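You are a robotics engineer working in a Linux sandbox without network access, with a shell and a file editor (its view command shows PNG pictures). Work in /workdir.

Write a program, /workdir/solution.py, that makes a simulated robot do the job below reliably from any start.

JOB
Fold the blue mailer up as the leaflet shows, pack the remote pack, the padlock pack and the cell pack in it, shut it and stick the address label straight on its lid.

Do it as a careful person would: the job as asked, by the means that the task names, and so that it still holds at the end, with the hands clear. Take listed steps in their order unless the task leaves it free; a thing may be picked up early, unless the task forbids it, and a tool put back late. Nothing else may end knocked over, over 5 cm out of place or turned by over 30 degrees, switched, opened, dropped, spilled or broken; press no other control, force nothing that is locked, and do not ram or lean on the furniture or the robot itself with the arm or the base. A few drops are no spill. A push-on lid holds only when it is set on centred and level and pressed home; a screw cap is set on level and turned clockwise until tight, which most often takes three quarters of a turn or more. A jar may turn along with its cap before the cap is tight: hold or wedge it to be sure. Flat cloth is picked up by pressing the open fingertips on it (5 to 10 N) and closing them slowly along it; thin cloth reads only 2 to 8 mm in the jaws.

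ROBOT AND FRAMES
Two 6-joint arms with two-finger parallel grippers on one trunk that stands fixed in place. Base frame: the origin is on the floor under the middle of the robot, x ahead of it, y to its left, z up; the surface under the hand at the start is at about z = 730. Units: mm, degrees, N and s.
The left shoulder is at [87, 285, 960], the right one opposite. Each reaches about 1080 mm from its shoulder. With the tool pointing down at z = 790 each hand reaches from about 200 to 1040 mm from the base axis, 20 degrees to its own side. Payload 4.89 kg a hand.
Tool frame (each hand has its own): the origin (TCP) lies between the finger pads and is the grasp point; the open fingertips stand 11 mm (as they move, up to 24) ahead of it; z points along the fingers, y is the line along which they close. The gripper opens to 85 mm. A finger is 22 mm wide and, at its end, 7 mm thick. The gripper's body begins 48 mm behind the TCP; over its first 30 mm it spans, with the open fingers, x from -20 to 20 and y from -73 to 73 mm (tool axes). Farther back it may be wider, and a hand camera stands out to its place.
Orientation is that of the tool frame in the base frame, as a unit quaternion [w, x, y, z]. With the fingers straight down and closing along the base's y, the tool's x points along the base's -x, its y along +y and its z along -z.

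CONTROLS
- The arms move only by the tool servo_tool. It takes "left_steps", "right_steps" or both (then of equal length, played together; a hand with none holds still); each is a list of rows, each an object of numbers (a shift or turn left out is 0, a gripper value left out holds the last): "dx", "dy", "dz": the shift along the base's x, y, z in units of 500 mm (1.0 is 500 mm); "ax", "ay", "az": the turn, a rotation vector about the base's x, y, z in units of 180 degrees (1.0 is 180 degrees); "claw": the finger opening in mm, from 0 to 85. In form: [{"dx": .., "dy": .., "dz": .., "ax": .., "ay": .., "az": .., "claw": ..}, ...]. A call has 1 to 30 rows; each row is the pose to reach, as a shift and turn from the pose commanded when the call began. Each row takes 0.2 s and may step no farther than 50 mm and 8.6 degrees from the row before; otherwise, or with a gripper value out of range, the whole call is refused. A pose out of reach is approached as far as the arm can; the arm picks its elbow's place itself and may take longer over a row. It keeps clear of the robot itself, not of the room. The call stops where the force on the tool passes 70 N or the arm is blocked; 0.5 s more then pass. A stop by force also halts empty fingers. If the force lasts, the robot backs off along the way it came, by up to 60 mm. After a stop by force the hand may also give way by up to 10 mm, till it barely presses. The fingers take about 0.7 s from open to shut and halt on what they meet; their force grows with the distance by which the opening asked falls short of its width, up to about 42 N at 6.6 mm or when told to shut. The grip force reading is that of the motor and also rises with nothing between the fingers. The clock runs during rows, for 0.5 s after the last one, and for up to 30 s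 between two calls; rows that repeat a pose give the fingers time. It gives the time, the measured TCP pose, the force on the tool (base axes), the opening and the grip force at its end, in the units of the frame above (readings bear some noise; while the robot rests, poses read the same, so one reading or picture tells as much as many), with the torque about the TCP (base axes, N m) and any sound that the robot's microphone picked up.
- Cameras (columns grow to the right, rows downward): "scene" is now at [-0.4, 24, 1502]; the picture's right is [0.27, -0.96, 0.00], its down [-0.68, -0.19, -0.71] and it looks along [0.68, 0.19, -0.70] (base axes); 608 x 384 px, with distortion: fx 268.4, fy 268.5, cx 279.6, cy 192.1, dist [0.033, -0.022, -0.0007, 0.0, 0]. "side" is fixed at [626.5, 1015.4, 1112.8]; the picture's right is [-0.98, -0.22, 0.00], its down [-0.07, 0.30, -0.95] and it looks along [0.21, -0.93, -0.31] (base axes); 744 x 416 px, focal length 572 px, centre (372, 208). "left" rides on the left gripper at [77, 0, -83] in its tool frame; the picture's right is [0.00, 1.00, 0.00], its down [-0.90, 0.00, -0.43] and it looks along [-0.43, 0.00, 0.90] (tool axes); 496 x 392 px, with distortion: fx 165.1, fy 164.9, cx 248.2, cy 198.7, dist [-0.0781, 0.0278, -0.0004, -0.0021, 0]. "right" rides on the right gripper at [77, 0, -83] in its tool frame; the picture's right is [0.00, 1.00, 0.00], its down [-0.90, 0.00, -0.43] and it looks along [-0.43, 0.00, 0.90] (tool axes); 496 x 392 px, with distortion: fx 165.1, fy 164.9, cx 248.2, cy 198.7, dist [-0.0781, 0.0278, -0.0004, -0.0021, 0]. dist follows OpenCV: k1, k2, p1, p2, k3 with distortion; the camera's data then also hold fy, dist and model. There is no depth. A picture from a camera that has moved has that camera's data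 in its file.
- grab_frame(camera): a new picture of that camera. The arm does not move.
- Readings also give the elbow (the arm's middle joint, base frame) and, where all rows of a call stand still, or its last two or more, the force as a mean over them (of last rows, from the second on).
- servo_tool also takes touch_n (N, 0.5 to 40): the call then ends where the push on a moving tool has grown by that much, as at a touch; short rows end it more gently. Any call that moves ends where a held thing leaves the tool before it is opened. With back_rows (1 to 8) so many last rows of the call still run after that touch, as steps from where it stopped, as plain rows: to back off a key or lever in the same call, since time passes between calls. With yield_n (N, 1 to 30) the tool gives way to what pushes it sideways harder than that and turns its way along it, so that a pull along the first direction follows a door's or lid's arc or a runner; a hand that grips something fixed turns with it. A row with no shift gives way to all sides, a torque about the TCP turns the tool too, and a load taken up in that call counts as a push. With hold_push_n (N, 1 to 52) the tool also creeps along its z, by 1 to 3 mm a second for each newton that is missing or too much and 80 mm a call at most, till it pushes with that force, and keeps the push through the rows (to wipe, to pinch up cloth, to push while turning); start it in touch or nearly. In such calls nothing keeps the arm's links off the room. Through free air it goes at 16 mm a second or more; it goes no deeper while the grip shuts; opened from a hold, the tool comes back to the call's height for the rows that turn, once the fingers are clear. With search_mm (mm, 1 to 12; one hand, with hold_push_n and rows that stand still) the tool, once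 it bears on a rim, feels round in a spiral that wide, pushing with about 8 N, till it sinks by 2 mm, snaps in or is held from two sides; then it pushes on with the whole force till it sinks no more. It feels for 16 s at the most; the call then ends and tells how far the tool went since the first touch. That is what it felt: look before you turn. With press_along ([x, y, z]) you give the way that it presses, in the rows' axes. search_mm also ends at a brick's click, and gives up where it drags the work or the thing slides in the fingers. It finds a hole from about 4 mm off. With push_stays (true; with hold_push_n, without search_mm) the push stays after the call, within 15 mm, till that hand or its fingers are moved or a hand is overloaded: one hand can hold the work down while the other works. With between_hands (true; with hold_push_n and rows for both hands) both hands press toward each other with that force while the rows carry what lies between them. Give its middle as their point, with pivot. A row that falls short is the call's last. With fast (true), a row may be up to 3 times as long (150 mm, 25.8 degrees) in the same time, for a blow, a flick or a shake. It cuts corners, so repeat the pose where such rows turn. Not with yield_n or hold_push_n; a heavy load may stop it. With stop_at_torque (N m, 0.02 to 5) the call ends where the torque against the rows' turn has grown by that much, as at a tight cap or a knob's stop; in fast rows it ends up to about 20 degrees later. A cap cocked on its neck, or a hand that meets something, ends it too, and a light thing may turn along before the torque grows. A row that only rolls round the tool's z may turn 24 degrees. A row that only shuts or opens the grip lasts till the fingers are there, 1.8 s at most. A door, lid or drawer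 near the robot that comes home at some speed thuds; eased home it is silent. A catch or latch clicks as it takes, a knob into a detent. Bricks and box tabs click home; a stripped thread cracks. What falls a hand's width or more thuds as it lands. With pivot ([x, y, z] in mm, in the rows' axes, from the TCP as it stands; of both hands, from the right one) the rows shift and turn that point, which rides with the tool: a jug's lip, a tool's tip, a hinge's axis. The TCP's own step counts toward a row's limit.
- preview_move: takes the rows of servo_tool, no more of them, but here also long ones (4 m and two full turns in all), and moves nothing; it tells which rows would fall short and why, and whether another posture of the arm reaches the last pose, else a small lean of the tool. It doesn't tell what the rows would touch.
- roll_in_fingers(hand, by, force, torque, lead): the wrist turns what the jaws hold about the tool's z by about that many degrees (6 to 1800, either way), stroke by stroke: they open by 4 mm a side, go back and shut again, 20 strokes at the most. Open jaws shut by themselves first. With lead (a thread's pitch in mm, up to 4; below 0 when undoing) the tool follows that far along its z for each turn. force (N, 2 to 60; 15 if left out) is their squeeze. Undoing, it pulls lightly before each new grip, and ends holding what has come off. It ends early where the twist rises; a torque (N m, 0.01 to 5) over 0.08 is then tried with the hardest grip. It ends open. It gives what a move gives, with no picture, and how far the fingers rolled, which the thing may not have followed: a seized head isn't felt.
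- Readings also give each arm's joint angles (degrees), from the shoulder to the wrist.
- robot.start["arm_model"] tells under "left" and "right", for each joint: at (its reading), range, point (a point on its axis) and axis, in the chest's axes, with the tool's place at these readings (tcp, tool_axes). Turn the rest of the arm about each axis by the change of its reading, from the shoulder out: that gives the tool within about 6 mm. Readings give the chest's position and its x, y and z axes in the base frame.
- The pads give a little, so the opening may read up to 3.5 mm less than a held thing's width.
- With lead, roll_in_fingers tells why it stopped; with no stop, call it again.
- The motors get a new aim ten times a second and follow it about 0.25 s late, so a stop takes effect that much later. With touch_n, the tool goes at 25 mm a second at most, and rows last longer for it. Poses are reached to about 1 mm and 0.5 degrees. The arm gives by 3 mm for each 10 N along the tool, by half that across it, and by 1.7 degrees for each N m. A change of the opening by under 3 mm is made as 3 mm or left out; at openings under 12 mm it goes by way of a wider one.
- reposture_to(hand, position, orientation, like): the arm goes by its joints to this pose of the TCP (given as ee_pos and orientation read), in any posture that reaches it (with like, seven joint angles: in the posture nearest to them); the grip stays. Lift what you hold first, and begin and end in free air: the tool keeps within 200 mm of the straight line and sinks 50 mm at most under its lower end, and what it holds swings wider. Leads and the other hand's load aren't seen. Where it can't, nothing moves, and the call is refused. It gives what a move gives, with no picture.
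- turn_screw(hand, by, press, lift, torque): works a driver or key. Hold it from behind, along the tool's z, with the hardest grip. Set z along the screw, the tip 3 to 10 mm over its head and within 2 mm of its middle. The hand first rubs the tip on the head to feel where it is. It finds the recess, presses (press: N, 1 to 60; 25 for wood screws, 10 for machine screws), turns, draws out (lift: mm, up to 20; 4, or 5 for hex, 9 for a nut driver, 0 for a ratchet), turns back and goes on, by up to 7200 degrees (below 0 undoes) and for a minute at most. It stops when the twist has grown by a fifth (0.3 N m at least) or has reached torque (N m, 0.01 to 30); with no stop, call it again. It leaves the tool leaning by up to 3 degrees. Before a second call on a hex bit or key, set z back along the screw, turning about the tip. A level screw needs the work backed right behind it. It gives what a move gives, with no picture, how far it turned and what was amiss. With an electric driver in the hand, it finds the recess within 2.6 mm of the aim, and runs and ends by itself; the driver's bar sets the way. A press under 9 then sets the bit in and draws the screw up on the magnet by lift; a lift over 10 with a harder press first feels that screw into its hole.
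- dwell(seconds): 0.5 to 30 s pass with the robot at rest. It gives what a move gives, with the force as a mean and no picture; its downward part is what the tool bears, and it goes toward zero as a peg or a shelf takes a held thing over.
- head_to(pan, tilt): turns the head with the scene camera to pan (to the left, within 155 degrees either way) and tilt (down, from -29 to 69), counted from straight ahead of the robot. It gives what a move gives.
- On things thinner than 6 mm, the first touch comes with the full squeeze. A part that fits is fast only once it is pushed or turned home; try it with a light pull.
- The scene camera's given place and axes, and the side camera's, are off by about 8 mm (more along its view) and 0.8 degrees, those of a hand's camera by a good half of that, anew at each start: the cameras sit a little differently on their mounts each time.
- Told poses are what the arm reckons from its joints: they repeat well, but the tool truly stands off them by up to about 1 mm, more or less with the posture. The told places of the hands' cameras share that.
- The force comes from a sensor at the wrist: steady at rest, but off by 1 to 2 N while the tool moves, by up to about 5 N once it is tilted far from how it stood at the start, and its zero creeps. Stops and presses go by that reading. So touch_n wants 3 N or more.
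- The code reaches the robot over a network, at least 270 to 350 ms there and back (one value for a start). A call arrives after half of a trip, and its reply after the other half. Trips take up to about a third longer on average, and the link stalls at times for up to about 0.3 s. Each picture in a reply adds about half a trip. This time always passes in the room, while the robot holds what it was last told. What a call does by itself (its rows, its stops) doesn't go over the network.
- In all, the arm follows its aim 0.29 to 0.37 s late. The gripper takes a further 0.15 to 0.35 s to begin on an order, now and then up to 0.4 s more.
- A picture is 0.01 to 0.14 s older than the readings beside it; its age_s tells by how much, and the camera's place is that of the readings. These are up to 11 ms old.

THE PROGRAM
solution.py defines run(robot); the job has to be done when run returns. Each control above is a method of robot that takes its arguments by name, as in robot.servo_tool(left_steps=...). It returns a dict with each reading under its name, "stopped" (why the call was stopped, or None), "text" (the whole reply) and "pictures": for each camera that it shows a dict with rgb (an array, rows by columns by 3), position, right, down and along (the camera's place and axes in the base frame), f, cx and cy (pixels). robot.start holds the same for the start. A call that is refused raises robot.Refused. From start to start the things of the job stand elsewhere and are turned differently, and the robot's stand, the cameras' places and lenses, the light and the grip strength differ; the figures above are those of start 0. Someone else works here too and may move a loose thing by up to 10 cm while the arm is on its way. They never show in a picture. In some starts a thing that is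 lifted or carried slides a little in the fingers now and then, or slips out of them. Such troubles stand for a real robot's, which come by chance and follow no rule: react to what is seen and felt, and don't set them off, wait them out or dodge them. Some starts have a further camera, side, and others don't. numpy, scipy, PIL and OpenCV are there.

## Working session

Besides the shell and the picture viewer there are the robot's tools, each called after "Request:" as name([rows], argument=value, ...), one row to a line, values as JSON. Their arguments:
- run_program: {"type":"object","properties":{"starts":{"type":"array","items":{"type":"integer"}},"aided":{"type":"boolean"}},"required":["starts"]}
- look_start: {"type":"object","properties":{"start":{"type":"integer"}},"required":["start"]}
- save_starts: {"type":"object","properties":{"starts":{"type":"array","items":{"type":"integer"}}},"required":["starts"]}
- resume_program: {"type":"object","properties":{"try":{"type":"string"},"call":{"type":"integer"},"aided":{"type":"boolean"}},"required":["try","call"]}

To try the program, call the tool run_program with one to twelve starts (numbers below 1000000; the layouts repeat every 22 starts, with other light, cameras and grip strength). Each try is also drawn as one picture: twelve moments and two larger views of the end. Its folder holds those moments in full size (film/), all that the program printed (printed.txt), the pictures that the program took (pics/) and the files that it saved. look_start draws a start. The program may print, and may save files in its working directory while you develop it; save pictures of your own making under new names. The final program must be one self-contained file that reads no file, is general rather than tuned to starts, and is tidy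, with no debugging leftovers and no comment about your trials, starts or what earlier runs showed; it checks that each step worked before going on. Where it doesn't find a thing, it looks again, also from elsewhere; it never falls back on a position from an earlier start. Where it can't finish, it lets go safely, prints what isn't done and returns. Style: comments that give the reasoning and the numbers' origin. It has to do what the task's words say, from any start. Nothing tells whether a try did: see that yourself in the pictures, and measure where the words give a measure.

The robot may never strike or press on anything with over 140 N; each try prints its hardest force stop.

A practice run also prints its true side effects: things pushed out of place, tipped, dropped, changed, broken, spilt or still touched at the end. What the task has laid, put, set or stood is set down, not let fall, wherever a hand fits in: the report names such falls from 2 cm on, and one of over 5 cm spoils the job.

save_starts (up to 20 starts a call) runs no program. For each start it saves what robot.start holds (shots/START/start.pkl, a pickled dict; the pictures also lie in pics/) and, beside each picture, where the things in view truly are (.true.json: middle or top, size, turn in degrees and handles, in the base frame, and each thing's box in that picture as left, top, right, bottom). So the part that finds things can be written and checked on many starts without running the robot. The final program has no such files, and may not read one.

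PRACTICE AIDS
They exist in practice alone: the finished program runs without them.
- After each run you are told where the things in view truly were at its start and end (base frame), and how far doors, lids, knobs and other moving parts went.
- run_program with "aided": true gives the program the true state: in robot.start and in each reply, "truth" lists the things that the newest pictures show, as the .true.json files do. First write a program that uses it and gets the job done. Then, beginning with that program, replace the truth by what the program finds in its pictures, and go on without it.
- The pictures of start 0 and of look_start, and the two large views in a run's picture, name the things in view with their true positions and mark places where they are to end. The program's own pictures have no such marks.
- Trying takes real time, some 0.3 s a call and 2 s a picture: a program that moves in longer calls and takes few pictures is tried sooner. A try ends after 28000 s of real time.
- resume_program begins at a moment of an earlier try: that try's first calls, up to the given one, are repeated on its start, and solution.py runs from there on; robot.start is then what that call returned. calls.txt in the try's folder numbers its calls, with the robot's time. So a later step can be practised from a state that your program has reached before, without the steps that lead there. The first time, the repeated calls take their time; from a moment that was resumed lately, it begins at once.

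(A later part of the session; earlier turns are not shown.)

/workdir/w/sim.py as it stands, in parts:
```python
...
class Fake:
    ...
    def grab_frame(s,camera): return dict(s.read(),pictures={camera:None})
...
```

```bash
cd /workdir; cat p/5_fold.py
```

```text
# ---------------------------------------------------------------- folding
# Creased board springs back to a little over half of the angle that it was bent to, so whatever has to stay
# up is either bent well past upright or held. One hand holds the light mailer while the other folds.
# Poses are written for a hand that works from the left; a mirrored frame makes them the right hand's.

ACROSS = rz(-90) @ DOWN     # fingers down and closing along u, the camera on the hand's own side
PINCH = 42                  # from the front crease to the ends of the fingers that hold the front wall
SEATED = 57                 # pressed to this height, with about 16 N, a side wall's strip lies level
FORK = 26                   # the flattest that the left wrist gets the fingers near the table's edge


def front_grip(frame, angle, opening=0, r=PINCH):
    """Fingers astride the front wall, which stands at this angle; the hand leans away from the other one."""
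    return frame.tip((-HALF_U - r * cosd(angle), 35, BOARD / 2 + r * sind(angle)),
                     ry(angle - 90) @ rx(-25) @ ACROSS, opening)


def wall_grip(frame, opening=0, z=32, v=90.1):
    """Fingers astride a finished side wall, leaning away from the lid."""
    return frame.tip((-5, v, z), ry(-15) @ DOWN, opening)


def beside(frame, place, lean, opening=0, y=0, u=0):
    """Fingers closing across a side wall and leaning outward; the point y of their ends is at place (v, w)."""
    return frame.tip((u, *place), rx(-lean) @ DOWN, opening, (0, y, 0))


def under_side(frame, angle, r=112, u=0):
    """The shut fingers' upper edge under the unrolled side wall, r from its crease."""
    return beside(frame, (HALF_V, 1) + r * heading(angle) + BOARD / 2 * heading(angle - 90), 50, y=-7, u=u)


def behind_back(frame, angle, r, v, slope=None):
    """The shut fingers' side against the outside of the back wall or of the lid above it."""
    slope = slope or np.interp(angle, [60, 100, 140], [22, 35, 48])
    forward, roll = np.interp(angle, [40, 85, 105, 140], [.12, -.2, -.2, .05]), np.interp(angle, [95, 140], [0, 50])
    R = pointing((forward, -cosd(slope), -sind(slope)), (-cosd(roll), 0, sind(roll)))
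    out = vec(sind(angle), 0, -cosd(angle))
    gap = BOARD / 2 + 11 * abs(R[:, 0] @ out) + 7 * abs(R[:, 1] @ out)
    return frame.tip(vec(HALF_U + r * cosd(angle), v, BOARD / 2 + r * sind(angle)) + gap * out, R, 0)


def pressing(state, side, z):
    """The fingertips' edge on a flat side wall. The right arm is nearly stretched, so it leans toward its shoulder."""
    v, turn = (110, 0) if side == LEFT else (135, 30)
    return Frame(state, side).tip((0, v, z), rz(turn) @ rx(-35) @ rz(90) @ DOWN, 40, (-11, 0, 0))


def fork(frame, u, z, opening):
    return frame.tip((u, 35, z), ry(FORK - 90) @ rx(-25) @ ACROSS, opening)


def lid_point(lid, short, out=BOARD / 2):
    """(u, w) of a point on the lid's outside, so far short of the tuck's crease."""
    return vec(HALF_U, WALL + BOARD / 2) + (LID - short) * heading(90 + lid) + out * heading(lid)


def one_finger(frame, place, tilt, opening, which):
    """The end of the FRONT or BACK finger at (u, w), in the middle of the mailer's width."""
    return frame.tip((place[0], 0, place[1]), ry(-tilt) @ ACROSS, opening, (0, which * opening / 2, 0))


def on_lid(frame, lid, tilt, opening=60, lift=0):
    return one_finger(frame, lid_point(lid, 31) + (0, lift), tilt, opening, BACK)


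class Folding:
    """The leaflet's steps 2 to 7."""

    def __init__(self, scene):
        self.scene, self.arms = scene, scene.arms
        self.held = None        # the mailer's state when the holding hand took it
        self.done = set()       # the sides whose tabs have clicked, and the flaps that stay bent

    def holding(self, hand, **lifted):
        return Frame({**self.held, **lifted}, hand)

    def expect(self, crease, low, high):
        if not low <= self.scene.box[crease] <= high:
            what = crease if isinstance(crease, str) else f'{NAME[crease[1]]} {crease[0]}'
            raise Trouble(f'the {what} panel stands at {self.scene.box[crease]:.0f} degrees')

    def check_grip(self, hand, thickness):
        if not -2.5 < self.arms.width(hand) - thickness < 4:
            raise Trouble(f'the {NAME[hand]} hand does not hold the mailer')

    # ---- holding

    def drag_to_edge(self):
        """Slide the flat blank under both hands till its front wall overhangs the table's edge."""
        arms, scene = self.arms, self.scene
        goal = scene.table.frame.state(78, scene.table.frame.local(placed(scene.home)[1])[1])
        for _ in range(5):
            scene.look(LEFT)
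            if apart(scene.box, goal) < 14 and scene.table.frame.local(scene.frame().p)[0] < 82:
                return
            arms.move(RIGHT, standby(Frame(goal, RIGHT)))
            hands = [LEFT] + [RIGHT] * arms.reaches(RIGHT, [pressing(scene.box, RIGHT, z) for z in (60, -4)])

            def press(states, z, **options):
                arms.move(LEFT, *[[pressing(state, side, z) for state in states] for side in hands], **options)
            press([scene.box], 60)
            press([scene.box], 9)
            press([scene.box], -4, step=4, wait=1)      # 7 mm into the board: the arms give, with about 10 N
            # The fingers slip on the board by nearly a third of their way, so they go that much farther.
            way = sliding(scene.box, goal, share=1 + min(.4, 35 / apart(scene.box, goal)))
            press(way, -4, step=10, turn=3, wait=1)
            press(way[-1:], 60)
            arms.move(RIGHT, standby(Frame(goal, RIGHT)))
            scene.box.update(goal)
        raise Trouble('the blank does not slide to the edge')

    def fork_front(self):
        """Take the flat front wall by its overhang, raising it to the fingers' slope as they shut."""
        arms, frame = self.arms, self.scene.frame()
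        self.scene.box = {'front': 0, 'back': 0, 'lid': 0, **self.scene.box}
        u = -HALF_U - PINCH * cosd(FORK)
        arms.move(LEFT, [fork(frame, *p, 50) for p in ((-122, 90), (-122, 20), (-112, 11), (u, 3))])
        arms.move(LEFT, [fork(frame, u, 3, opening) for opening in (35, 18)], wait=2)
        arms.move(LEFT, [fork(frame, u, 12, 18), front_grip(frame, FORK, 18), front_grip(frame, FORK)], wait=3)
        self.taken(LEFT, BOARD, lambda f: front_grip(f, FORK))
        self.scene.box['front'] = FORK

    def take_front(self):
        """Take the creased front wall as it stands, and hold it upright."""
        arms, frame, angle = self.arms, self.scene.frame(), self.scene.box['front']
        arms.move(LEFT, [front_grip(frame, angle, 30, r) for r in (110, 75, PINCH)])
        arms.move(LEFT, front_grip(frame, angle), wait=3)
        self.taken(LEFT, BOARD, lambda f: front_grip(f, angle))
        self.turn_front(90)

    def turn_front(self, angle):
        self.arms.move(LEFT, [front_grip(self.holding(LEFT), a) for a in span(self.scene.box['front'], angle, 7)])
        self.scene.box['front'] = angle

    def leave_front(self):
        frame, angle = self.holding(LEFT), self.scene.box['front']
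        self.arms.move(LEFT, front_grip(frame, angle, 30), wait=2)
        self.arms.move(LEFT, [front_grip(frame, angle, 30, r) for r in (75, 110)] + [standby(frame)])

    def take_wall(self):
        arms, frame = self.arms, self.scene.frame(RIGHT)
        arms.move(RIGHT, [wall_grip(frame, 36, 110, 140), wall_grip(frame, 36, 92), wall_grip(frame, 36)])
        arms.move(RIGHT, wall_grip(frame), wait=3)
        self.taken(RIGHT, STRIP + BOARD, wall_grip)

    def leave_wall(self, frame):
        self.arms.move(RIGHT, wall_grip(frame, 36), wait=2)
        self.arms.move(RIGHT, [wall_grip(frame, 36, 92), wall_grip(frame, 36, 130, 150), standby(frame)])

    def taken(self, hand, thickness, grip):
        """Check a new grip, and bring the mailer back to its place with it."""
        scene = self.scene
        self.check_grip(hand, thickness)
        if apart(scene.box, scene.home) > 8:
            way = [grip(Frame(state, hand)) for state in sliding(scene.box, scene.home)]
            self.arms.move(hand, way, step=12, turn=3)
            scene.box.update(scene.home)
        self.held = dict(scene.box)

    # ---- front and back

    def raise_ends(self):
        """Bend the back wall so far that it stays nearly upright by itself, then crease the front wall."""
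        scene = self.scene
        if 'front' in scene.box:        # begun before
            scene.look(RIGHT, 'back', 'front')
        if scene.box.get('front', 0) < 32:
            self.drag_to_edge()
            self.fork_front()
            if scene.box['back'] < 25:
                self.swing_bottom()
                scene.look(RIGHT, 'back')
                self.expect('back', 25, 75)
            if scene.box['back'] < 70:
                self.overbend_back()
                scene.look(RIGHT, 'back')
                self.expect('back', 70, 100)
            # The grip shifts as it bends the flat wall, so it is given up and later taken anew.
            self.turn_front(98)
            self.turn_front(54)
            self.leave_front()
            scene.look(RIGHT, 'front', 'back')
        self.expect('front', 32, 75)

    def swing_bottom(self):
        """No finger gets under the flat lid. So the right hand pins the lid and the left swings all the rest
        up about the back crease; laid down again, the lid stands off the table."""
        arms, left, right = self.arms, self.holding(LEFT), self.holding(RIGHT)

        def pin(u, v, z):
            return right.tip((u, v, z), pointing((.08, -sind(52), -cosd(52)), (0, 0, 1)), 0, (-11, 0, 0))

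        def swung(angle):
            r = 2 * HALF_U + 2 * sind(min(angle, 90))
            wall = angle + np.interp(angle, [0, 70], [FORK, 0])
            u, w = vec(HALF_U, BOARD / 2) + (r * heading(angle) + PINCH * heading(wall)) * (-1, 1)
            return left.tip((u, 35, w), ry(wall - 90) @ rx(-25) @ ACROSS, 0)
        arms.move(RIGHT, [pin(100, 110, 90), pin(140, 68, 25), pin(140, 68, 8)])
        arms.move(RIGHT, pin(140, 68, 0), step=4, wait=1)
        arms.move(LEFT, [swung(a) for a in span(0, 107, 7)], step=25, wait=1)
        arms.move(LEFT, [swung(a) for a in span(107, 45, 7)], step=25)
        arms.move(RIGHT, [pin(135, 80, 20), pin(135, 185, 50), pin(120, 200, 90)])
        arms.move(LEFT, [swung(a) for a in span(45, 0, 7)], step=25)
        self.check_grip(LEFT, BOARD)
        self.scene.box['back'] = 40

    def overbend_back(self):
        """Bend the back wall to 150 degrees, from where it springs back to 87. The side walls fold its flat ears
        back on the way."""
        arms, frame = self.arms, self.scene.frame(RIGHT)
        first = self.scene.box['back'] - 7

        def push(angle):        # first under the lid's wing, which stands highest, then on the wall itself
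            return behind_back(frame, angle, np.interp(angle, [35, 60, 80, 105], [130, 110, 110, 50]),
                               np.interp(angle, [80, 105], [104, 68]))
        arms.move(RIGHT, [behind_back(frame, first + 20, 130, 190), behind_back(frame, first, 130, 155), push(first)])
        arms.move(RIGHT, [push(a) for a in span(first, 105, 5)], step=20)
        arms.move(RIGHT, [push(a) for a in span(105, 136, 5)], step=12)
        for angle in (146, 152, 155, 158):      # the arm gives by the last 8 degrees
            arms.move(RIGHT, push(angle), step=3)
            if np.linalg.norm(arms.force(RIGHT)) > 20:      # 150 degrees take 14 N
                break
        arms.dwell(3)       # held bent, board creeps
        arms.move(RIGHT, [push(a) for a in span(angle, 105, 7)]
                  + [behind_back(frame, a, 50, 68, 35) for a in (100, 90, 80, 68)]
                  + [behind_back(frame, 68, 55, 175, 35)])
        self.scene.box.update({'back': 85, ('back ear', LEFT): -16, ('back ear', RIGHT): -16})

    def right_back(self):
        """The crease's friction holds the back wall anywhere from 75 to 87 degrees; leave it at the most, as
        under 83 its ear is in the way of the side wall's strip."""
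        frame = self.scene.frame(RIGHT)

        def push(angle, v=104):
            return behind_back(frame, angle, 110, v)
        self.arms.move(RIGHT, [push(73, 200), push(48, 170), push(48)])
        self.arms.move(RIGHT, [push(a) for a in span(48, 98, 6)], step=20)
        self.arms.move(RIGHT, [push(a) for a in span(94, 76, 2)] + [push(64), push(64, 170), push(85, 200)], step=25)
        self.arms.move(RIGHT, beside(frame, (195, 100), 35))        # round the wing's end

    # ---- sides

    def fold_ear(self, side, end):
        """Lead an ear round its crease to 170 degrees, from where it springs back to square."""
        arms, frame = self.arms, self.scene.frame(side)
        leaning = end == BACK and side == RIGHT     # that wall is still loose, and yields to a push high up
        wall, height, a, b, over = (86, 14, 37, 30, 4) if leaning else (89.5, 30, 34, 28, 2)
        up, inward = vec(end * cosd(wall), 0, sind(wall)), vec(-end * sind(wall), 0, cosd(wall))
        R = pointing(-cosd(35) * (vec(0, cosd(15), 0) + sind(15) * inward) - sind(35) * up, (-1, 0, 0))

        def at(out, ahead, lift=0):
            return frame.tip(vec(end * HALF_U, EAR_V + out, BOARD / 2 + lift) + height * up + ahead * inward, R, 0)
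        arms.move(side, [at(85, -35, 25), at(a, -32)])
        arms.move(side, [at(a + 2, -15)] + [at(a * cosd(t) + 2, b * sind(t)) for t in range(0, 151, 15)]
                  + [at(4 - a, 15 - over)], step=11, wait=1)
        arms.move(side, [at(4 - a, b), at(-10, b + 8), at(40, b + 8), at(70, b + 8, 25)], step=30)
        self.scene.box['front ear' if end == FRONT else 'back ear', side] = 90

    def lift_side(self, side, raised, lowered, u):
        """The holder raises this side off the table, the fingers go under it, and they lead it upright."""
        arms, frame = self.arms, self.scene.frame(side)

        def at(v, z):
            return beside(frame, (v, z), 50, y=-7, u=u)
        arms.move(side, [at(200, 130), at(250, 85), at(245, 26)], raised, step=30)
        arms.move(side, at(203, 26))
        arms.move(side, under_side(frame, 14, u=u), lowered, step=15, wait=1)
        arms.move(side, [under_side(frame, a, u=u * (90 - a) / 70) for a in span(20, 90, 5)], step=12, wait=1)

    def roll_side(self, side):
        """With the side wall upright against the ears, one finger backs it and the other leads the inner wall
        over and down, till a squeeze at the foot brings its tab to the slot."""
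        arms, frame = self.arms, self.scene.frame(side)

        def inner(bend):        # where a finger bears on the inner wall; the strip's crease takes the first of the bend
            return (vec(HALF_V, 64.5) + STRIP * heading(90 + min(.85 * bend, 95)) + 45 * heading(90 + bend)
                    + BOARD / 2 * heading(bend))

        def astride(bend, z):
            d = inner(bend) - (HALF_V + BOARD / 2, z)
            width = np.linalg.norm(d)
            return beside(frame, inner(bend), 180 - bearing(d) % 360, width, -width / 2)
        arms.move(side, [beside(frame, inner(0), 52, w, -w / 2 - 7) for w in (10, 20, 30, 40, 50, 60, 68)], wait=1)
        arms.move(side, [beside(frame, inner(bend), 52, 68, -34 - 7 * (bend < 40)) for bend in range(10, 51, 10)],
                  step=10)
        arms.move(side, astride(60, 42), wait=1)
        way = (70, 43), (80, 43), (90, 43), (100, 42), (110, 40), (120, 37), (135, 33)
        arms.move(side, [astride(bend, z) for bend, z in way], step=6, turn=5, wait=1)
        arms.move(side, beside(frame, (78, 9), 0, 34), step=8, wait=1)
        for opening in (26, 18, 10, 0):
            arms.move(side, beside(frame, (95 - max(opening, STRIP + BOARD) / 2, 9), 0, opening), wait=2)
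        arms.dwell(2)
        arms.move(side, beside(frame, (90.1, 9), 0, 30), wait=2)
        arms.move(side, beside(frame, (90.1, 85), 0, 30))
        self.scene.box.update({('outer', side): 90, ('strip', side): 88, ('inner', side): 92})

    def press_side(self, side, depths):
        """Press on the strip, which drives the tab into its slot, till it clicks. The wall's top is at 66 mm
        and the arm gives 0.3 mm per newton, so 60 mm is a light press and 51 mm is one of 28 N."""
        arms, frame, clicks = self.arms, self.scene.frame(side), self.arms.clicks
        arms.move(side, [beside(frame, (88, z), 0) for z in (90, 72)], wait=3)
        for z in depths:
            arms.move(side, beside(frame, (88, z), 0), step=4, wait=1)
            if arms.clicks > clicks:
                break
        arms.move(side, beside(frame, (88, 90), 0))

    def fold_right(self):
        arms, scene, outer = self.arms, self.scene, ('outer', RIGHT)
        scene.box.setdefault(outer, 0)
        scene.look(RIGHT, 'front', 'back', outer)
        self.take_front()
        if scene.box[outer] < 20:
            scene.look(RIGHT, 'back')
            self.fold_ear(RIGHT, FRONT)
            self.fold_ear(RIGHT, BACK)
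            scene.look(RIGHT, 'back')

            # Lifted by its front wall, the mailer hangs level only with that wall at the crease's resting angle.
            def carried(angle, z):
                return front_grip(self.holding(LEFT, z=z, roll=-z / 7), angle)
            self.lift_side(RIGHT, [carried(70, 8), carried(50, 22), carried(42, 34)],
                           [carried(50, 12), carried(60, 0), carried(75, 0), carried(90, 0)], -15)
            frame = scene.frame(RIGHT)
            arms.move(RIGHT, [under_side(frame, a) for a in span(80, 30, 10)] + [under_side(frame, 28, 150)], step=25)
            scene.box.update({outer: 40, 'back': 77})
            self.check_grip(LEFT, BOARD)
            scene.look(RIGHT, 'back', outer)
            self.expect(outer, 20, 60)
        clicks = arms.clicks
        if scene.box[outer] < 75:
            self.right_back()
            frame = scene.frame(RIGHT)
            arms.move(RIGHT, [under_side(frame, 35, 165), under_side(frame, 22, 150), under_side(frame, 22)])
            arms.move(RIGHT, [under_side(frame, a) for a in span(30, 90, 5)], step=12, wait=1)
            self.roll_side(RIGHT)
        self.latch(RIGHT, clicks)
        self.right_back()
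        self.turn_front(93)
        self.turn_front(90)
        self.press_side(RIGHT, (SEATED,))
        self.leave_front()
        scene.box.update(front=89.5, back=89.5)
        scene.look(RIGHT, outer)
        self.expect(outer, 75, 110)
        scene.box[outer] = 90

    def latch(self, side, clicks):
        """Press on the rolled wall till its tab clicks, unless it has since `clicks` were counted."""
        if self.arms.clicks == clicks and side not in self.done:
            self.press_side(side, (60, 57, 54, 51))
            if self.arms.clicks == clicks:
                raise Trouble(f'the {NAME[side]} wall did not click home')
        self.done.add(side)

    def fold_left(self):
        arms, scene, outer = self.arms, self.scene, ('outer', LEFT)
        scene.box.setdefault(outer, 0)
        scene.look(LEFT, outer)
        self.take_wall()
        clicks = arms.clicks
        if scene.box[outer] < 20:
            scene.look(LEFT)
            self.fold_ear(LEFT, BACK)
            self.fold_ear(LEFT, FRONT)
            scene.look(LEFT)

            def rolled(angle):      # about the right wall's foot
                return wall_grip(self.holding(RIGHT, z=HALF_V * sind(angle), roll=angle))
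            clicks = arms.clicks
            self.lift_side(LEFT, [rolled(0), rolled(5), rolled(10)], [rolled(5), rolled(0)], 0)
            self.roll_side(LEFT)
        self.latch(LEFT, clicks)
        self.press_side(LEFT, (SEATED + 2,))
        self.leave_wall(self.holding(RIGHT))
        scene.look(LEFT, outer)
        self.expect(outer, 75, 110)
        scene.box[outer] = 90

    def bring_home(self):
        """Slide the open mailer back to the work place, if someone has moved it."""
        self.scene.look(LEFT)
        if apart(self.scene.box, self.scene.home) > 25:
            self.take_wall()
            self.leave_wall(self.holding(RIGHT))
            self.scene.look(LEFT)

    # ---- lid

    def fold_tuck(self):
        """Bend the tuck to 132 degrees, from where it springs back to about 75. The lid is leant back meanwhile,
        as the forearm would meet the table with the fingers any flatter than 80 degrees from the vertical."""
        arms, frame = self.arms, self.scene.frame()

        def grip(tuck, lid, r=28, opening=0):
            place = (vec(HALF_U, 25, WALL + BOARD / 2) + LID * vec(-sind(lid), 0, cosd(lid))
                     + r * vec(-sind(lid + tuck), 0, cosd(lid + tuck)))
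            return frame.tip(place, ry(-lid - tuck) @ rx(-30) @ ACROSS, opening)
        arms.move(LEFT, [frame.tip((15, 140, 290), rx(-30) @ ACROSS, 50), grip(0, 0, 95, 50), grip(0, 0, 28, 50)])
        arms.move(LEFT, grip(0, 0), wait=3)
        self.check_grip(LEFT, BOARD)
        arms.move(LEFT, [grip(t, np.interp(t, [55, 132], [0, -52])) for t in span(0, 132, 7)], wait=1)
        arms.dwell(3)
        arms.move(LEFT, [grip(*p) for p in np.linspace((132, -52), (80, -17), 8)])
        arms.move(LEFT, grip(80, -17, 28, 40), wait=2)
        arms.move(LEFT, grip(80, -17, 95, 40))
        self.scene.box.update(tuck=75, lid=-21)

    def fold_wing(self, side):
        """Lead a wing round with one finger and squeeze it toward the lid with both, to 160 degrees, from where it
        springs back to square. Under 88 degrees it would land on the side wall."""
        arms, frame = self.arms, self.scene.frame(side)
        lid = ry(-self.scene.box['lid'] - 1)
        R = lid @ pointing((0, -cosd(28), -sind(28)), (0, 0, 1))

        def at(out, ahead, opening=60, back=0, lift=0):     # the front finger's corner, from the wing's crease
            return frame.tip(vec(HALF_U, WING_V, WALL + BOARD / 2) + lid @ vec(-ahead, out, 62 + lift), R, opening,
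                             (11, opening / 2 + back, 0))
        arms.move(side, [at(110, 40, lift=50), at(90, -30, back=7, lift=30), at(85, -30, back=7), at(36, -22, back=7)])
        arms.move(side, [at(37 * cosd(a) + 1.5 * sind(a), 36 * sind(a) + 14 * sind(2 * a), back=7 * (a < 85))
                         for a in range(0, 91, 15)] + [at(-8, 34), at(-18, 30), at(-28, 28)], step=8)
        arms.move(side, [at(-30, 32, 34), at(-34, 24, 26), at(-42, 24, 26)], step=8, wait=2)
        arms.move(side, at(-42, 16, 18), wait=16)
        arms.move(side, [at(-34, 22, 34), at(-28, 33, 56)], wait=2)
        arms.move(side, [at(-5, 34), at(70, 34), at(90, 34, lift=60)], step=30)
        self.scene.box.update({('wing', side): 90, 'lid': -22})

    def fold_flaps(self):
        scene = self.scene
        if not {'tuck', ('wing', LEFT)} <= self.done:
            scene.look(RIGHT)
            self.take_wall()
            if 'tuck' not in self.done:
                self.fold_tuck()
                self.confirm(LEFT, 'tuck', 50)
            self.fold_wing(LEFT)
            self.confirm(LEFT, ('wing', LEFT), 35)
            self.leave_wall(self.holding(RIGHT))
        scene.look(LEFT)
        scene.box['front'] = 90
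        self.take_front()
        self.fold_wing(RIGHT)
        self.confirm(RIGHT, ('wing', RIGHT), 35)
        self.leave_front()

    def confirm(self, hand, crease, least):
        """Check by eye that a flap has stayed bent. Once it shows against the blue lid the picture tells no
        more, so the board's known spring gives its exact angle."""
        angle = self.scene.box[crease]
        self.scene.look(hand, crease)
        self.expect(crease, least, 120)
        self.scene.box[crease] = angle
        self.done.add(crease)

    def shut_lid(self):
        scene = self.scene
        scene.look(LEFT, 'lid')
        if scene.box['lid'] < 15 and apart(scene.box, scene.home) > 15:
            self.take_front()
            self.leave_front()
            scene.look(LEFT, 'lid')
        if scene.box['lid'] < 65:
            self.lead_lid()
        frame = scene.frame()
        # Pressing on a lid that is blocked works the mailer toward the table's edge, by 8 mm each time.
        if scene.table.frame.local(frame.p)[0] < 55:
            raise Trouble('the mailer stands too near the edge')
        self.arms.move(LEFT, [on_lid(frame, lid, np.interp(lid, [77, 86], [15, 0])) for lid in (77, 80, 84, 88, 93)],
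                       step=8, wait=2)
        self.arms.move(LEFT, on_lid(frame, 90, 0, lift=60))
        scene.box.update(lid=91, tuck=89)
        scene.look(LEFT, 'lid')
        self.expect('lid', 85, 100)

    def lead_lid(self):
        """The rear finger drives the lid and the front one keeps the tuck bent past square, till its edge is behind
        the front wall. The push down on the tuck keeps the mailer in place."""
        arms, scene = self.arms, self.scene
        frame, first, before = scene.frame(), scene.box['lid'] - 5, dict(scene.box)

        def on_tuck(lid, tuck, r, tilt=0, opening=None, lift=0):
            place = lid_point(lid, 0, 0) + r * heading(90 + lid + tuck) + BOARD / 2 * heading(lid + tuck)
            opening = opening or min(55, (lid_point(lid, 0) - place) @ heading(lid) / cosd(lid - tilt))
            return one_finger(frame, place + (0, lift), tilt, opening, FRONT)

        def spanning(lid, place):
            d = lid_point(lid, 32) - place
            return one_finger(frame, place, bearing(d), np.linalg.norm(d), FRONT)
        arms.move(LEFT, [frame.tip((-20, 60, 260), ACROSS, 55)] + [on_tuck(first, 80, 24, 0, 55, z) for z in (40, 10)])
        arms.move(LEFT, [on_tuck(first + 2, 86, 24, 0, 55, 2), on_tuck(first + 6, 94, 25, 0, 55, 1),
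                         on_tuck(first + 12, 98, 26, 0, 55)], step=6, wait=1)
        arms.move(LEFT, [on_tuck(lid, 100, 28, 0, 50) for lid in span(first + 15, 20, 5)], step=10, wait=1)
        arms.move(LEFT, [on_tuck(lid, np.interp(lid, [20, 48], [100, 114]), np.interp(lid, [20, 48], [28, 38]),
                                 np.interp(lid, [25, 60], [0, 22])) for lid in range(25, 51, 5)], step=10, wait=1)
        # With a wing caught on its wall the lid stays at 25 degrees, and going on would pull the mailer off the table.
        scene.box.update(lid=45, tuck=115)
        scene.look(RIGHT, 'lid')
        scene.box['tuck'] = 80
        if scene.box['lid'] < 35 or apart(scene.box, before) > 15:
            arms.grip(LEFT, 85)
            raise Trouble('a wing has caught on its wall')
        arms.move(LEFT, [spanning(lid, (u, w)) for lid, u, w in ((55, -39, 79), (60, -40, 75), (65, -42, 73),
                                                                 (69, -44, 72), (73, -46, 71), (77, -49, 70))],
                  step=6, wait=1)
        arms.move(LEFT, [on_lid(frame, 77, 15, opening) for opening in (45, 60)], wait=1)
```

```bash
cd /workdir; cat p/7_label.py
```

```text
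# ---------------------------------------------------------------- labelling

DEPTH = 10      # how far the label's near edge goes in between the fingers
CORNER = 36     # how far left of its middle they hold it: it peels only from an end, and a finger is 22 mm wide
PITCH = 35      # their slope while they hold it; any flatter and their links would meet the lid
TOP = WALL + BOARD      # the shut lid's upper face


class Sloping:
    """The label in the hand, in a sloping plane through this point; its state counts within that plane."""

    def __init__(self, R, p):
        self.R, self.p = R, p

    def faces(self, state):
        return [(face, self.R @ R, self.p + self.R @ (p - (0, 0, TABLE))) for face, R, p in LABEL.faces(state)]


class Labelling:
    """The leaflet's step 8: the label goes in the middle of the lid, its long side across."""

    def __init__(self, scene):
        self.scene, self.arms = scene, scene.arms
        self.begun = False

    @staticmethod
    def grip(frame, u, z, opening=0):
        return frame.tip((u, CORNER, z), ry(PITCH - 90) @ ACROSS, opening)

    def find(self):
        """The label's state on its feeder, from a search of the table and a close look."""
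        scene = self.scene
        for place in ((780, 450, 260), (720, 540, 280), (800, 330, 300)):
            view = scene.view_from(LEFT, ROOM.tip(place, ry(-15) @ DOWN, 85))
            state, sure = scene.table.find(LABEL, 'white', [view], FEEDER)
            for _ in range(3 * (sure > .4)):
                view = scene.view_from(LEFT, Frame(state).tip((-30, 0, 64), ry(-20) @ DOWN, 85))
                before, (state, sure) = state, scene.table.locate(LABEL, 'white', [view], state, 100)
                if sure < .5:
                    break
                if apart(state, before) < 20:
                    return state
        raise Trouble('the address label was not found')

    def take(self):
        """Pinch a corner of the edge that overhangs the feeder, and peel the label off upward."""
        arms, frame, u = self.arms, Frame(self.find()), DEPTH - LABEL.size[0] / 2
        arms.move(LEFT, [self.grip(frame, *p, 30) for p in ((-70, 54), (-55, 16), (-40, 4))])
        arms.move(LEFT, self.grip(frame, u, .5, 30), step=10, wait=3)
        unloaded = arms.force(LEFT)[2]
        arms.move(LEFT, self.grip(frame, u, .5), wait=5)
        arms.move(LEFT, self.grip(frame, u, 9), step=4, wait=3, loaded=True)
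        if arms.force(LEFT)[2] < unloaded - 5:      # half of the feeder's weight is about 11 N
            arms.move(LEFT, self.grip(frame, u, .5), step=3, wait=1)
            raise Trouble('the label clings to its feeder')
        arms.move(LEFT, self.grip(frame, u, 54), step=6, loaded=True)

    def hold_over(self, frame, u, z):
        """Hold the label over the lid and measure with the right camera how it sits in the fingers. Returns the
        function that gives the hand's poses, corrected for that."""
        scene, slope = self.scene, frame.R @ ry(PITCH)

        def middle(u, z):
            return frame.p + frame.R @ (u, 0, z) + slope[:, 0] * (LABEL.size[0] / 2 - DEPTH)
        self.arms.move(LEFT, [self.grip(frame, u, z + 30), self.grip(frame, u, z)], step=20, wait=1, loaded=True)
        shape = Sloping(slope, middle(u, z))
        for place in ((55, -10, TOP + 90), (40, 15, TOP + 80)):
            view = scene.view_from(RIGHT, scene.frame(RIGHT).tip(place, rx(-20) @ ACROSS, 85))
            shade = shade_of('white', view, scene.table)
            shade = cv2.morphologyEx(shade, cv2.MORPH_CLOSE, disc(7))       # fills in the print
            seat, share = max((fit(shape, dict(x=0, y=y, yaw=yaw), [view], [shade], dict(x=10, y=15, yaw=15),
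                                   reaches=(12, 8, 5, 3, 2, 2), dim=0) for y in (0, -12, 12) for yaw in (0, -15, 15)),
                              key=lambda t: t[1])
            if share > .45:
                break
        else:
            raise Trouble('the label does not show in the left hand')
        undo = slope @ rz(-seat['yaw']) @ slope.T

        def corrected(u, z, opening=0):
            p, R, _ = self.grip(frame, u, z, opening)
            return middle(u, z) + undo @ (p - middle(u, z) - slope @ (seat['x'], seat['y'], 0)), undo @ R, opening
        return corrected

    def on_lid(self):
        """How the label lies on the lid (u, v, turn), or None if it isn't there."""
        scene = self.scene
        view = scene.look(RIGHT, station=in_front)
        frame = scene.frame()
        state, sure = scene.table.locate(LABEL, 'white', [view], {**frame.state(0, 0), 'z': TOP}, 40)
        return (*frame.local(placed(state)[1])[:2], wrap(state['yaw'] - scene.box['yaw'], 180)) if sure > .5 else None

    def transfer(self, push):
        """Set the label's far edge on the lid, pin it there with the right hand, and draw the left hand off it;
        it clings to the open fingers. They shut again at once, in case it has come along."""
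        arms, frame, free = self.arms, self.scene.frame(), LABEL.size[0] - DEPTH
        arms.move(RIGHT, standby(self.scene.frame(RIGHT)))
        # The fingers' ends when the far edge touches; the lid's middle is 2 mm behind the bottom's.
        u, z = 2 + LABEL.size[0] / 2 - free * cosd(PITCH), TOP + free * sind(PITCH)
        grip = self.hold_over(frame, u, z + 15)

        def pin(v, z):      # nearly in line with the left fingers, so that their pull doesn't turn the label
            return frame.tip((18, CORNER + v, TOP + z), rx(25) @ ry(10) @ rz(90) @ DOWN, 0, (-11, 0, 0))
        arms.move(RIGHT, pin(-90, 70))
        arms.move(LEFT, grip(u, z + 15), wait=1, loaded=True)
        arms.move(LEFT, grip(u, z), step=5, wait=1, loaded=True)
        # Going lower swings the label down about its far edge, and leaves room for the lower finger to open.
        u, z = u - 3, TOP + 12
        arms.move(LEFT, grip(u, z), step=3, wait=1)
        arms.move(RIGHT, [pin(-10, 25), pin(-10, 6)], wait=2)
        arms.move(RIGHT, pin(-10, 6), wait=5, hold_push_n=push, push_stays=True)
        arms.move(LEFT, grip(u, z, 13), wait=4)
        arms.move(LEFT, [grip(u - back, z, 13) for back in (8, 16, 40)], step=4)
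        arms.move(LEFT, grip(u - 40, z), wait=3)
        arms.move(LEFT, [grip(u - 46, z + 50), (*standby(frame)[:2], 0)])
        arms.lift_off(RIGHT, pin(-10, 40))

    def lay(self):
        self.arms.move(LEFT, REST[LEFT])
        if self.begun and self.on_lid():
            return
        self.take()
        self.begun = True
        self.scene.look(RIGHT, station=in_front)
        for push in (8, 12, 12):    # the label clings with about as much as a 4 N pin holds
            self.transfer(push)
            if self.on_lid():
                return
        raise Trouble('the label does not lie on the lid')

    def press(self):
        """Dab the label down in its middle and toward its corners, with a press that the lid bears."""
        arms, lying = self.arms, self.on_lid()
        if not lying:
            raise Trouble('the label does not lie on the lid')
        frame = Frame(self.scene.frame().state(*lying))
        for u, v in ((0, 0), (10, -32), (-10, -32), (-10, 32), (10, 32)):
            def dab(z):
                return frame.tip((u, v, TOP + z), ry(-5) @ rx(10) @ DOWN, 0)
            arms.move(RIGHT, dab(20), wait=3)
            arms.move(RIGHT, dab(5), step=8)
            arms.move(RIGHT, dab(5), wait=6, hold_push_n=7)
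            arms.lift_off(RIGHT, dab(20))
        u, v, turn = self.on_lid() or lying
        print(f'The label lies {np.hypot(u - 2, v):.0f} mm from the middle of the lid, turned by {turn:.0f} degrees.')
```

```bash
cd /workdir; cat > solution.py <<'E'
def run(robot):
    r=robot.start
    print({k:r[k] for k in r if k in('stopped','time_s','right_ee_pos','right_grip_width','right_contact_force')})
    r=robot.grab_frame(camera='right')
    for t in r['truth']:
        if 'pack' in t['name']: print({k:t[k] for k in t if k in('name','centre','yaw','tilt')})
E
```

```text
(no output)
```

Request:
resume_program(try="060_start129", call=116, aided=true)

```text
start 129: the program ran to its end; ended at 146 s after 1 calls; force stops 0; side effects: order cells is still touched; picture: runs/063_start129/film.png
truly, at the start (base frame, mm): blue mailer middle [736.0, 186.0, 731.0], turned -87.0 degrees; remote pack middle [688.0, -94.0, 739.0], turned 90.0 degrees; blue mailer inside top [740.0, 186.0, 733.0], turned -87.0 degrees; padlock pack middle [653.0, 20.0, 738.0], turned -80.0 degrees; cell pack middle [940.0, -58.0, 738.0], turned 112.0 degrees; address label middle [858.0, 438.0, 806.0], turned -74.0 degrees; blue mailer left front ear middle [649.0, 294.0, 731.0], turned to -0.0 degrees (shut 90.0, open 0.0); blue mailer left inner wall middle [727.0, 379.0, 731.0], turned to -0.0 degrees (shut 90.0, open 0.0); blue mailer left wall top middle [728.0, 345.0, 731.0], turned to -0.0 degrees (shut 90.0, open 0.0); blue mailer left outer wall middle [730.0, 310.0, 731.0], turned to -0.0 degrees (shut 90.0, open 0.0); green lead middle [727.0, -170.0, 734.0]; blue mailer front wall middle [653.0, 182.0, 731.0], turned to 0.0 degrees (shut 90.0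, open 0.0); black lead middle [726.0, -275.0, 734.0]; blue mailer left back ear middle [812.0, 302.0, 731.0], turned to 0.0 degrees (shut 90.0, open 0.0); green plug middle [828.0, -196.0, 737.0], turned -90.0 degrees; green plug middle [828.0, -144.0, 737.0], turned -90.0 degrees
truly, at the end (base frame, mm): blue mailer middle [736.0, 186.0, 731.0], turned -87.0 degrees; remote pack middle [627.0, -225.0, 739.0], turned 90.0 degrees; blue mailer inside top [740.0, 186.0, 733.0], turned -87.0 degrees; padlock pack middle [621.0, -159.0, 738.0], turned -91.0 degrees; cell pack middle [859.0, -48.0, 738.0], turned 90.0 degrees; address label middle [858.0, 438.0, 806.0], turned -74.0 degrees; blue mailer right inner wall middle [745.0, -8.0, 732.0], turned to 0.0 degrees (shut 90.0, open 0.0); blue mailer right back ear middle [823.0, 77.0, 732.0], turned to 0.0 degrees (shut 90.0, open 0.0); blue mailer right wall top middle [744.0, 26.0, 732.0], turned to 0.0 degrees (shut 90.0, open 0.0); blue mailer right outer wall middle [742.0, 61.0, 732.0], turned to 0.0 degrees (shut 90.0, open 0.0); blue mailer right lid wing middle [905.0, 89.0, 732.0], turned to 0.0 degrees (shut 90.0, open 0.0); green plug middle [828.0, -144.0, 737.0], turned -90.0 degrees; blue mailer right front ear middle [660.0, 70.0, 731.0], turned to -0.0 degrees (shut 90.0, open 0.0); blue mailer back wall middle [819.0, 190.0, 731.0], turned to -0.0 degrees (shut 90.0, open 0.0); green plug middle [828.0, -196.0, 737.0], turned -90.0 degrees; green lead middle [727.0, -170.0, 734.0]
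truly, parts that move: blue mailer left front ear turns from 90 (shut) to 0 (open) degrees: -0 at the start, -0 to -0 on the way, 0 at the end; blue mailer left inner wall turns from 90 (shut) to 0 (open) degrees: -0 at the start, -0 to -0 on the way, 0 at the end; blue mailer left wall top turns from 90 (shut) to 0 (open) degrees: -0 at the start, -0 to -0 on the way, 0 at the end; blue mailer left outer wall turns from 90 (shut) to 0 (open) degrees: -0 at the start, -0 to -0 on the way, 0 at the end; blue mailer front wall turns from 90 (shut) to 0 (open) degrees: 0 at the start, 0 to 0 on the way, 0 at the end; blue mailer left back ear turns from 90 (shut) to 0 (open) degrees: 0 at the start, 0 to 0 on the way, 0 at the end; blue mailer back wall turns from 90 (shut) to 0 (open) degrees: -0 at the start, -0 to -0 on the way, -0 at the end; blue mailer right back ear turns from 90 (shut) to 0 (open) degrees: 0 at the start, 0 to 0 on the way, 0 at the end
{'stopped': "stopped in row 15 (right hand): the force on the tool changed by as much as was asked; the commanded pose now lies on the row's line, as far along as the tool got", 'time_s': 145.2, 'right_ee_pos': [823.4, -0.6, 765.6], 'right_contact_force': [-0.7, -0.8, 1.5], 'right_grip_width': 50.0}
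{'name': 'remote pack', 'centre': [627.0, -225.0, 739.0], 'yaw': 90.0, 'tilt': 0}
{'name': 'padlock pack', 'centre': [621.0, -159.0, 738.0], 'yaw': -91.0, 'tilt': 0}
{'name': 'cell pack', 'centre': [859.0, -48.0, 738.0], 'yaw': 90.0, 'tilt': 0}
```

```bash
cd /workdir; w/build; cmp solution.py <(cat p/[0-9]*.py) && echo final
```

```text
final
```

```bash
cd /workdir; cp solution.py w/final_v4.py; awk 'length>120' solution.py | wc -l
```

```text
0
```

Request:
run_program(starts=[136,137,138,139,140,141,142,143,148,150,151,152])

```text
start 136: the program ran to its end; ended at 922 s after 494 calls; force stops 0; side effects: none; picture: runs/064_start136/film.png
truly, at the start (base frame, mm): blue mailer middle [753.0, 316.0, 731.0], turned -85.0 degrees; remote pack middle [691.0, 101.0, 739.0], turned -3.0 degrees; blue mailer inside top [757.0, 316.0, 733.0], turned -85.0 degrees; padlock pack middle [770.0, 15.0, 738.0], turned -48.0 degrees; cell pack middle [1008.0, 184.0, 738.0], turned -40.0 degrees; address label middle [940.0, 577.0, 806.0], turned -113.0 degrees; green lead middle [777.0, -70.0, 734.0]; blue mailer left front ear middle [662.0, 421.0, 731.0], turned to -0.0 degrees (shut 90.0, open 0.0); black lead middle [777.0, -175.0, 734.0]; blue mailer front wall middle [670.0, 309.0, 731.0], turned to 0.0 degrees (shut 90.0, open 0.0); blue mailer left outer wall middle [742.0, 441.0, 731.0], turned to -0.0 degrees (shut 90.0, open 0.0); blue mailer left wall top middle [739.0, 475.0, 731.0], turned to -0.0 degrees (shut 90.0, open 0.0); blue mailer left inner wall middle [737.0, 509.0, 731.0], turned to -0.0 degrees (shut 90.0, open 0.0); blue mailer right inner wall middle [769.0, 123.0, 731.0], turned to -0.0 degrees (shut 90.0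, open 0.0); green plug middle [878.0, -44.0, 737.0], turned -90.0 degrees; green plug middle [878.0, -96.0, 737.0], turned -90.0 degrees
truly, at the end (base frame, mm): blue mailer middle [722.0, 217.0, 731.0], turned -90.0 degrees; remote pack middle [730.0, 269.0, 742.0], turned -91.0 degrees; blue mailer inside top [726.0, 217.0, 733.0], turned -90.0 degrees; padlock pack middle [728.0, 165.0, 741.0], turned -91.0 degrees; cell pack middle [727.0, 213.0, 741.0], turned -90.0 degrees; address label middle [726.0, 221.0, 794.0], turned -91.0 degrees; blue mailer left wall top middle [722.0, 308.0, 795.0], turned to 90.3 degrees (shut 90.0, open 0.0); blue mailer left front ear middle [693.0, 308.0, 762.0], turned to 89.4 degrees (shut 90.0, open 0.0); blue mailer left outer wall middle [722.0, 311.0, 763.0], turned to 89.6 degrees (shut 90.0, open 0.0); blue mailer left lid wing middle [724.0, 298.0, 769.0], turned to 93.0 degrees (shut 90.0, open 0.0); blue mailer left inner wall middle [722.0, 304.0, 764.0], turned to 89.0 degrees (shut 90.0, open 0.0); blue mailer left back ear middle [750.0, 307.0, 761.0], turned to 89.5 degrees (shut 90.0, open 0.0); blue mailer lid middle [722.0, 217.0, 792.0], turned to 91.5 degrees (shut 90.0, open 0.0); blue mailer front wall middle [670.0, 218.0, 763.0], turned to 89.3 degrees (shut 90.0, open 0.0); blue mailer tuck flap middle [673.0, 218.0, 762.0], turned to 88.1 degrees (shut 90.0, open 0.0); white lead middle [776.0, -280.0, 734.0]
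truly, parts that move: blue mailer left front ear turns from 90 (shut) to 0 (open) degrees: -0 at the start, -0 to 171.1 on the way, 89.4 at the end; blue mailer front wall turns from 90 (shut) to 0 (open) degrees: 0 at the start, 0 to 95.3 on the way, 89.3 at the end; blue mailer left outer wall turns from 90 (shut) to 0 (open) degrees: -0 at the start, -0 to 90.4 on the way, 89.6 at the end; blue mailer left wall top turns from 90 (shut) to 0 (open) degrees: -0 at the start, -0 to 99.4 on the way, 90.3 at the end; blue mailer left inner wall turns from 90 (shut) to 0 (open) degrees: -0 at the start, -0 to 109.5 on the way, 89 at the end; blue mailer right inner wall turns from 90 (shut) to 0 (open) degrees: -0 at the start, -0 to 109.4 on the way, 93 at the end; blue mailer left back ear turns from 90 (shut) to 0 (open) degrees: 0 at the start, -11.7 to 172 on the way, 89.5 at the end; blue mailer right front ear turns from 90 (shut) to 0 (open) degrees: -0 at the start, -0 to 172 on the way, 89.4 at the end
The label lies 4 mm from the middle of the lid, turned by -0 degrees.
The mailer is folded, packed, shut and labelled.

start 137: the program ran to its end; ended at 938 s after 467 calls; force stops 0; side effects: none; picture: runs/064_start137/film.png
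truly, at the start (base frame, mm): blue mailer middle [705.0, 253.0, 731.0], turned -81.0 degrees; remote pack middle [650.0, 16.0, 739.0], turned -17.0 degrees; blue mailer inside top [709.0, 254.0, 733.0], turned -81.0 degrees; padlock pack middle [793.0, -25.0, 738.0], turned -109.0 degrees; cell pack middle [881.0, 30.0, 738.0], turned 25.0 degrees; address label middle [896.0, 514.0, 806.0], turned -102.0 degrees; green lead middle [727.0, -120.0, 734.0]; black lead middle [727.0, -225.0, 734.0]; blue mailer left front ear middle [608.0, 352.0, 731.0], turned to -0.0 degrees (shut 90.0, open 0.0); green plug middle [828.0, -146.0, 737.0], turned -90.0 degrees; white lead middle [726.0, -330.0, 734.0]; black plug middle [818.0, -199.0, 737.0], turned -90.0 degrees; blue mailer front wall middle [623.0, 241.0, 731.0], turned to 0.0 degrees (shut 90.0, open 0.0); green plug middle [828.0, -94.0, 737.0], turned -90.0 degrees; black plug middle [818.0, -251.0, 737.0], turned -90.0 degrees; blue mailer left outer wall middle [686.0, 377.0, 731.0], turned to -0.0 degrees (shut 90.0, open 0.0)
truly, at the end (base frame, mm): blue mailer middle [688.0, 219.0, 731.0], turned -90.0 degrees; remote pack middle [693.0, 269.0, 742.0], turned -89.0 degrees; blue mailer inside top [692.0, 219.0, 733.0], turned -90.0 degrees; padlock pack middle [695.0, 167.0, 741.0], turned -89.0 degrees; cell pack middle [694.0, 214.0, 741.0], turned -90.0 degrees; address label middle [692.0, 223.0, 794.0], turned -89.0 degrees; blue mailer left wall top middle [687.0, 309.0, 794.0], turned to 92.3 degrees (shut 90.0, open 0.0); blue mailer left front ear middle [658.0, 309.0, 762.0], turned to 89.4 degrees (shut 90.0, open 0.0); blue mailer left outer wall middle [687.0, 312.0, 763.0], turned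 to 89.6 degrees (shut 90.0, open 0.0); blue mailer left lid wing middle [689.0, 299.0, 769.0], turned to 93.3 degrees (shut 90.0, open 0.0); blue mailer left inner wall middle [688.0, 305.0, 764.0], turned to 87.0 degrees (shut 90.0, open 0.0); blue mailer left back ear middle [716.0, 309.0, 761.0], turned to 89.5 degrees (shut 90.0, open 0.0); white lead middle [726.0, -330.0, 734.0]; blue mailer lid middle [688.0, 219.0, 792.0], turned to 91.5 degrees (shut 90.0, open 0.0); blue mailer front wall middle [636.0, 218.0, 763.0], turned to 89.3 degrees (shut 90.0, open 0.0); blue mailer tuck flap middle [639.0, 218.0, 762.0], turned to 88.1 degrees (shut 90.0, open 0.0)
truly, parts that move: blue mailer left front ear turns from 90 (shut) to 0 (open) degrees: -0 at the start, -0 to 171 on the way, 89.4 at the end; blue mailer front wall turns from 90 (shut) to 0 (open) degrees: 0 at the start, 0 to 94.5 on the way, 89.3 at the end; blue mailer left outer wall turns from 90 (shut) to 0 (open) degrees: -0 at the start, -0 to 90.5 on the way, 89.6 at the end; blue mailer left wall top turns from 90 (shut) to 0 (open) degrees: -0 at the start, -0 to 99.3 on the way, 92.3 at the end; blue mailer left inner wall turns from 90 (shut) to 0 (open) degrees: -0 at the start, -0 to 109.4 on the way, 87 at the end; blue mailer right front ear turns from 90 (shut) to 0 (open) degrees: -0 at the start, -0 to 172 on the way, 89.4 at the end; blue mailer back wall turns from 90 (shut) to 0 (open) degrees: -0 at the start, -0 to 148.7 on the way, 91.1 at the end; blue mailer right back ear turns from 90 (shut) to 0 (open) degrees: 0 at the start, -28.9 to 172 on the way, 89.5 at the end
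Could not clear the work place: the padlock pack is not in the right hand.
The label lies 4 mm from the middle of the lid, turned by -0 degrees.
The mailer is folded, packed, shut and labelled.

start 138: the program ran to its end; ended at 984 s after 520 calls; force stops 0; side effects: none; picture: runs/064_start138/film.png
truly, at the start (base frame, mm): blue mailer middle [719.0, 258.0, 731.0], turned -72.0 degrees; remote pack middle [674.0, -10.0, 739.0], turned 82.0 degrees; blue mailer inside top [722.0, 259.0, 733.0], turned -72.0 degrees; padlock pack middle [832.0, -5.0, 738.0], turned 17.0 degrees; cell pack middle [907.0, 72.0, 738.0], turned -165.0 degrees; address label middle [929.0, 530.0, 806.0], turned -122.0 degrees; green lead middle [727.0, -120.0, 734.0]; blue mailer left inner wall middle [659.0, 443.0, 731.0], turned to -0.0 degrees (shut 90.0, open 0.0); blue mailer left wall top middle [670.0, 410.0, 731.0], turned to -0.0 degrees (shut 90.0, open 0.0); blue mailer left outer wall middle [680.0, 377.0, 731.0], turned to -0.0 degrees (shut 90.0, open 0.0); black lead middle [727.0, -225.0, 734.0]; blue mailer left back ear middle [762.0, 390.0, 731.0], turned to 0.0 degrees (shut 90.0, open 0.0); blue mailer left front ear middle [606.0, 340.0, 731.0], turned to -0.0 degrees (shut 90.0, open 0.0); green plug middle [828.0, -94.0, 737.0], turned -90.0 degrees; green plug middle [828.0, -146.0, 737.0], turned -90.0 degrees; blue mailer left lid wing middle [843.0, 408.0, 731.0], turned to 0.0 degrees (shut 90.0, open 0.0)
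truly, at the end (base frame, mm): blue mailer middle [688.0, 217.0, 731.0], turned -89.0 degrees; remote pack middle [694.0, 268.0, 742.0], turned 91.0 degrees; blue mailer inside top [692.0, 217.0, 733.0], turned -89.0 degrees; padlock pack middle [693.0, 165.0, 741.0], turned 91.0 degrees; cell pack middle [693.0, 213.0, 741.0], turned 91.0 degrees; address label middle [692.0, 220.0, 794.0], turned -89.0 degrees; blue mailer left wall top middle [686.0, 307.0, 794.0], turned to 91.4 degrees (shut 90.0, open 0.0); blue mailer left front ear middle [657.0, 307.0, 762.0], turned to 89.4 degrees (shut 90.0, open 0.0); blue mailer left outer wall middle [686.0, 310.0, 763.0], turned to 89.6 degrees (shut 90.0, open 0.0); blue mailer left lid wing middle [688.0, 298.0, 769.0], turned to 91.3 degrees (shut 90.0, open 0.0); blue mailer left inner wall middle [686.0, 303.0, 764.0], turned to 88.0 degrees (shut 90.0, open 0.0); blue mailer left back ear middle [715.0, 307.0, 761.0], turned to 89.5 degrees (shut 90.0, open 0.0); white lead middle [726.0, -330.0, 734.0]; blue mailer lid middle [688.0, 217.0, 792.0], turned to 91.5 degrees (shut 90.0, open 0.0); blue mailer front wall middle [636.0, 216.0, 763.0], turned to 89.3 degrees (shut 90.0, open 0.0); blue mailer tuck flap middle [639.0, 216.0, 762.0], turned to 88.1 degrees (shut 90.0, open 0.0)
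truly, parts that move: blue mailer left inner wall turns from 90 (shut) to 0 (open) degrees: -0 at the start, -0 to 109.6 on the way, 88 at the end; blue mailer left wall top turns from 90 (shut) to 0 (open) degrees: -0 at the start, -0 to 99.3 on the way, 91.4 at the end; blue mailer left outer wall turns from 90 (shut) to 0 (open) degrees: -0 at the start, -0 to 90.4 on the way, 89.6 at the end; blue mailer left back ear turns from 90 (shut) to 0 (open) degrees: 0 at the start, -11.7 to 172 on the way, 89.5 at the end; blue mailer left front ear turns from 90 (shut) to 0 (open) degrees: -0 at the start, -0 to 172 on the way, 89.4 at the end; blue mailer left lid wing turns from 90 (shut) to 0 (open) degrees: 0 at the start, -0.8 to 159.7 on the way, 91.3 at the end; blue mailer back wall turns from 90 (shut) to 0 (open) degrees: -0 at the start, -0 to 148.3 on the way, 91.1 at the end; blue mailer right back ear turns from 90 (shut) to 0 (open) degrees: 0 at the start, -27.8 to 172 on the way, 89.5 at the end
Could not clear the work place: something slipped out of the right hand.
Could not clear the work place: the padlock pack is not in the right hand.
The label lies 3 mm from the middle of the lid, turned by 1 degrees.
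The mailer is folded, packed, shut and labelled.

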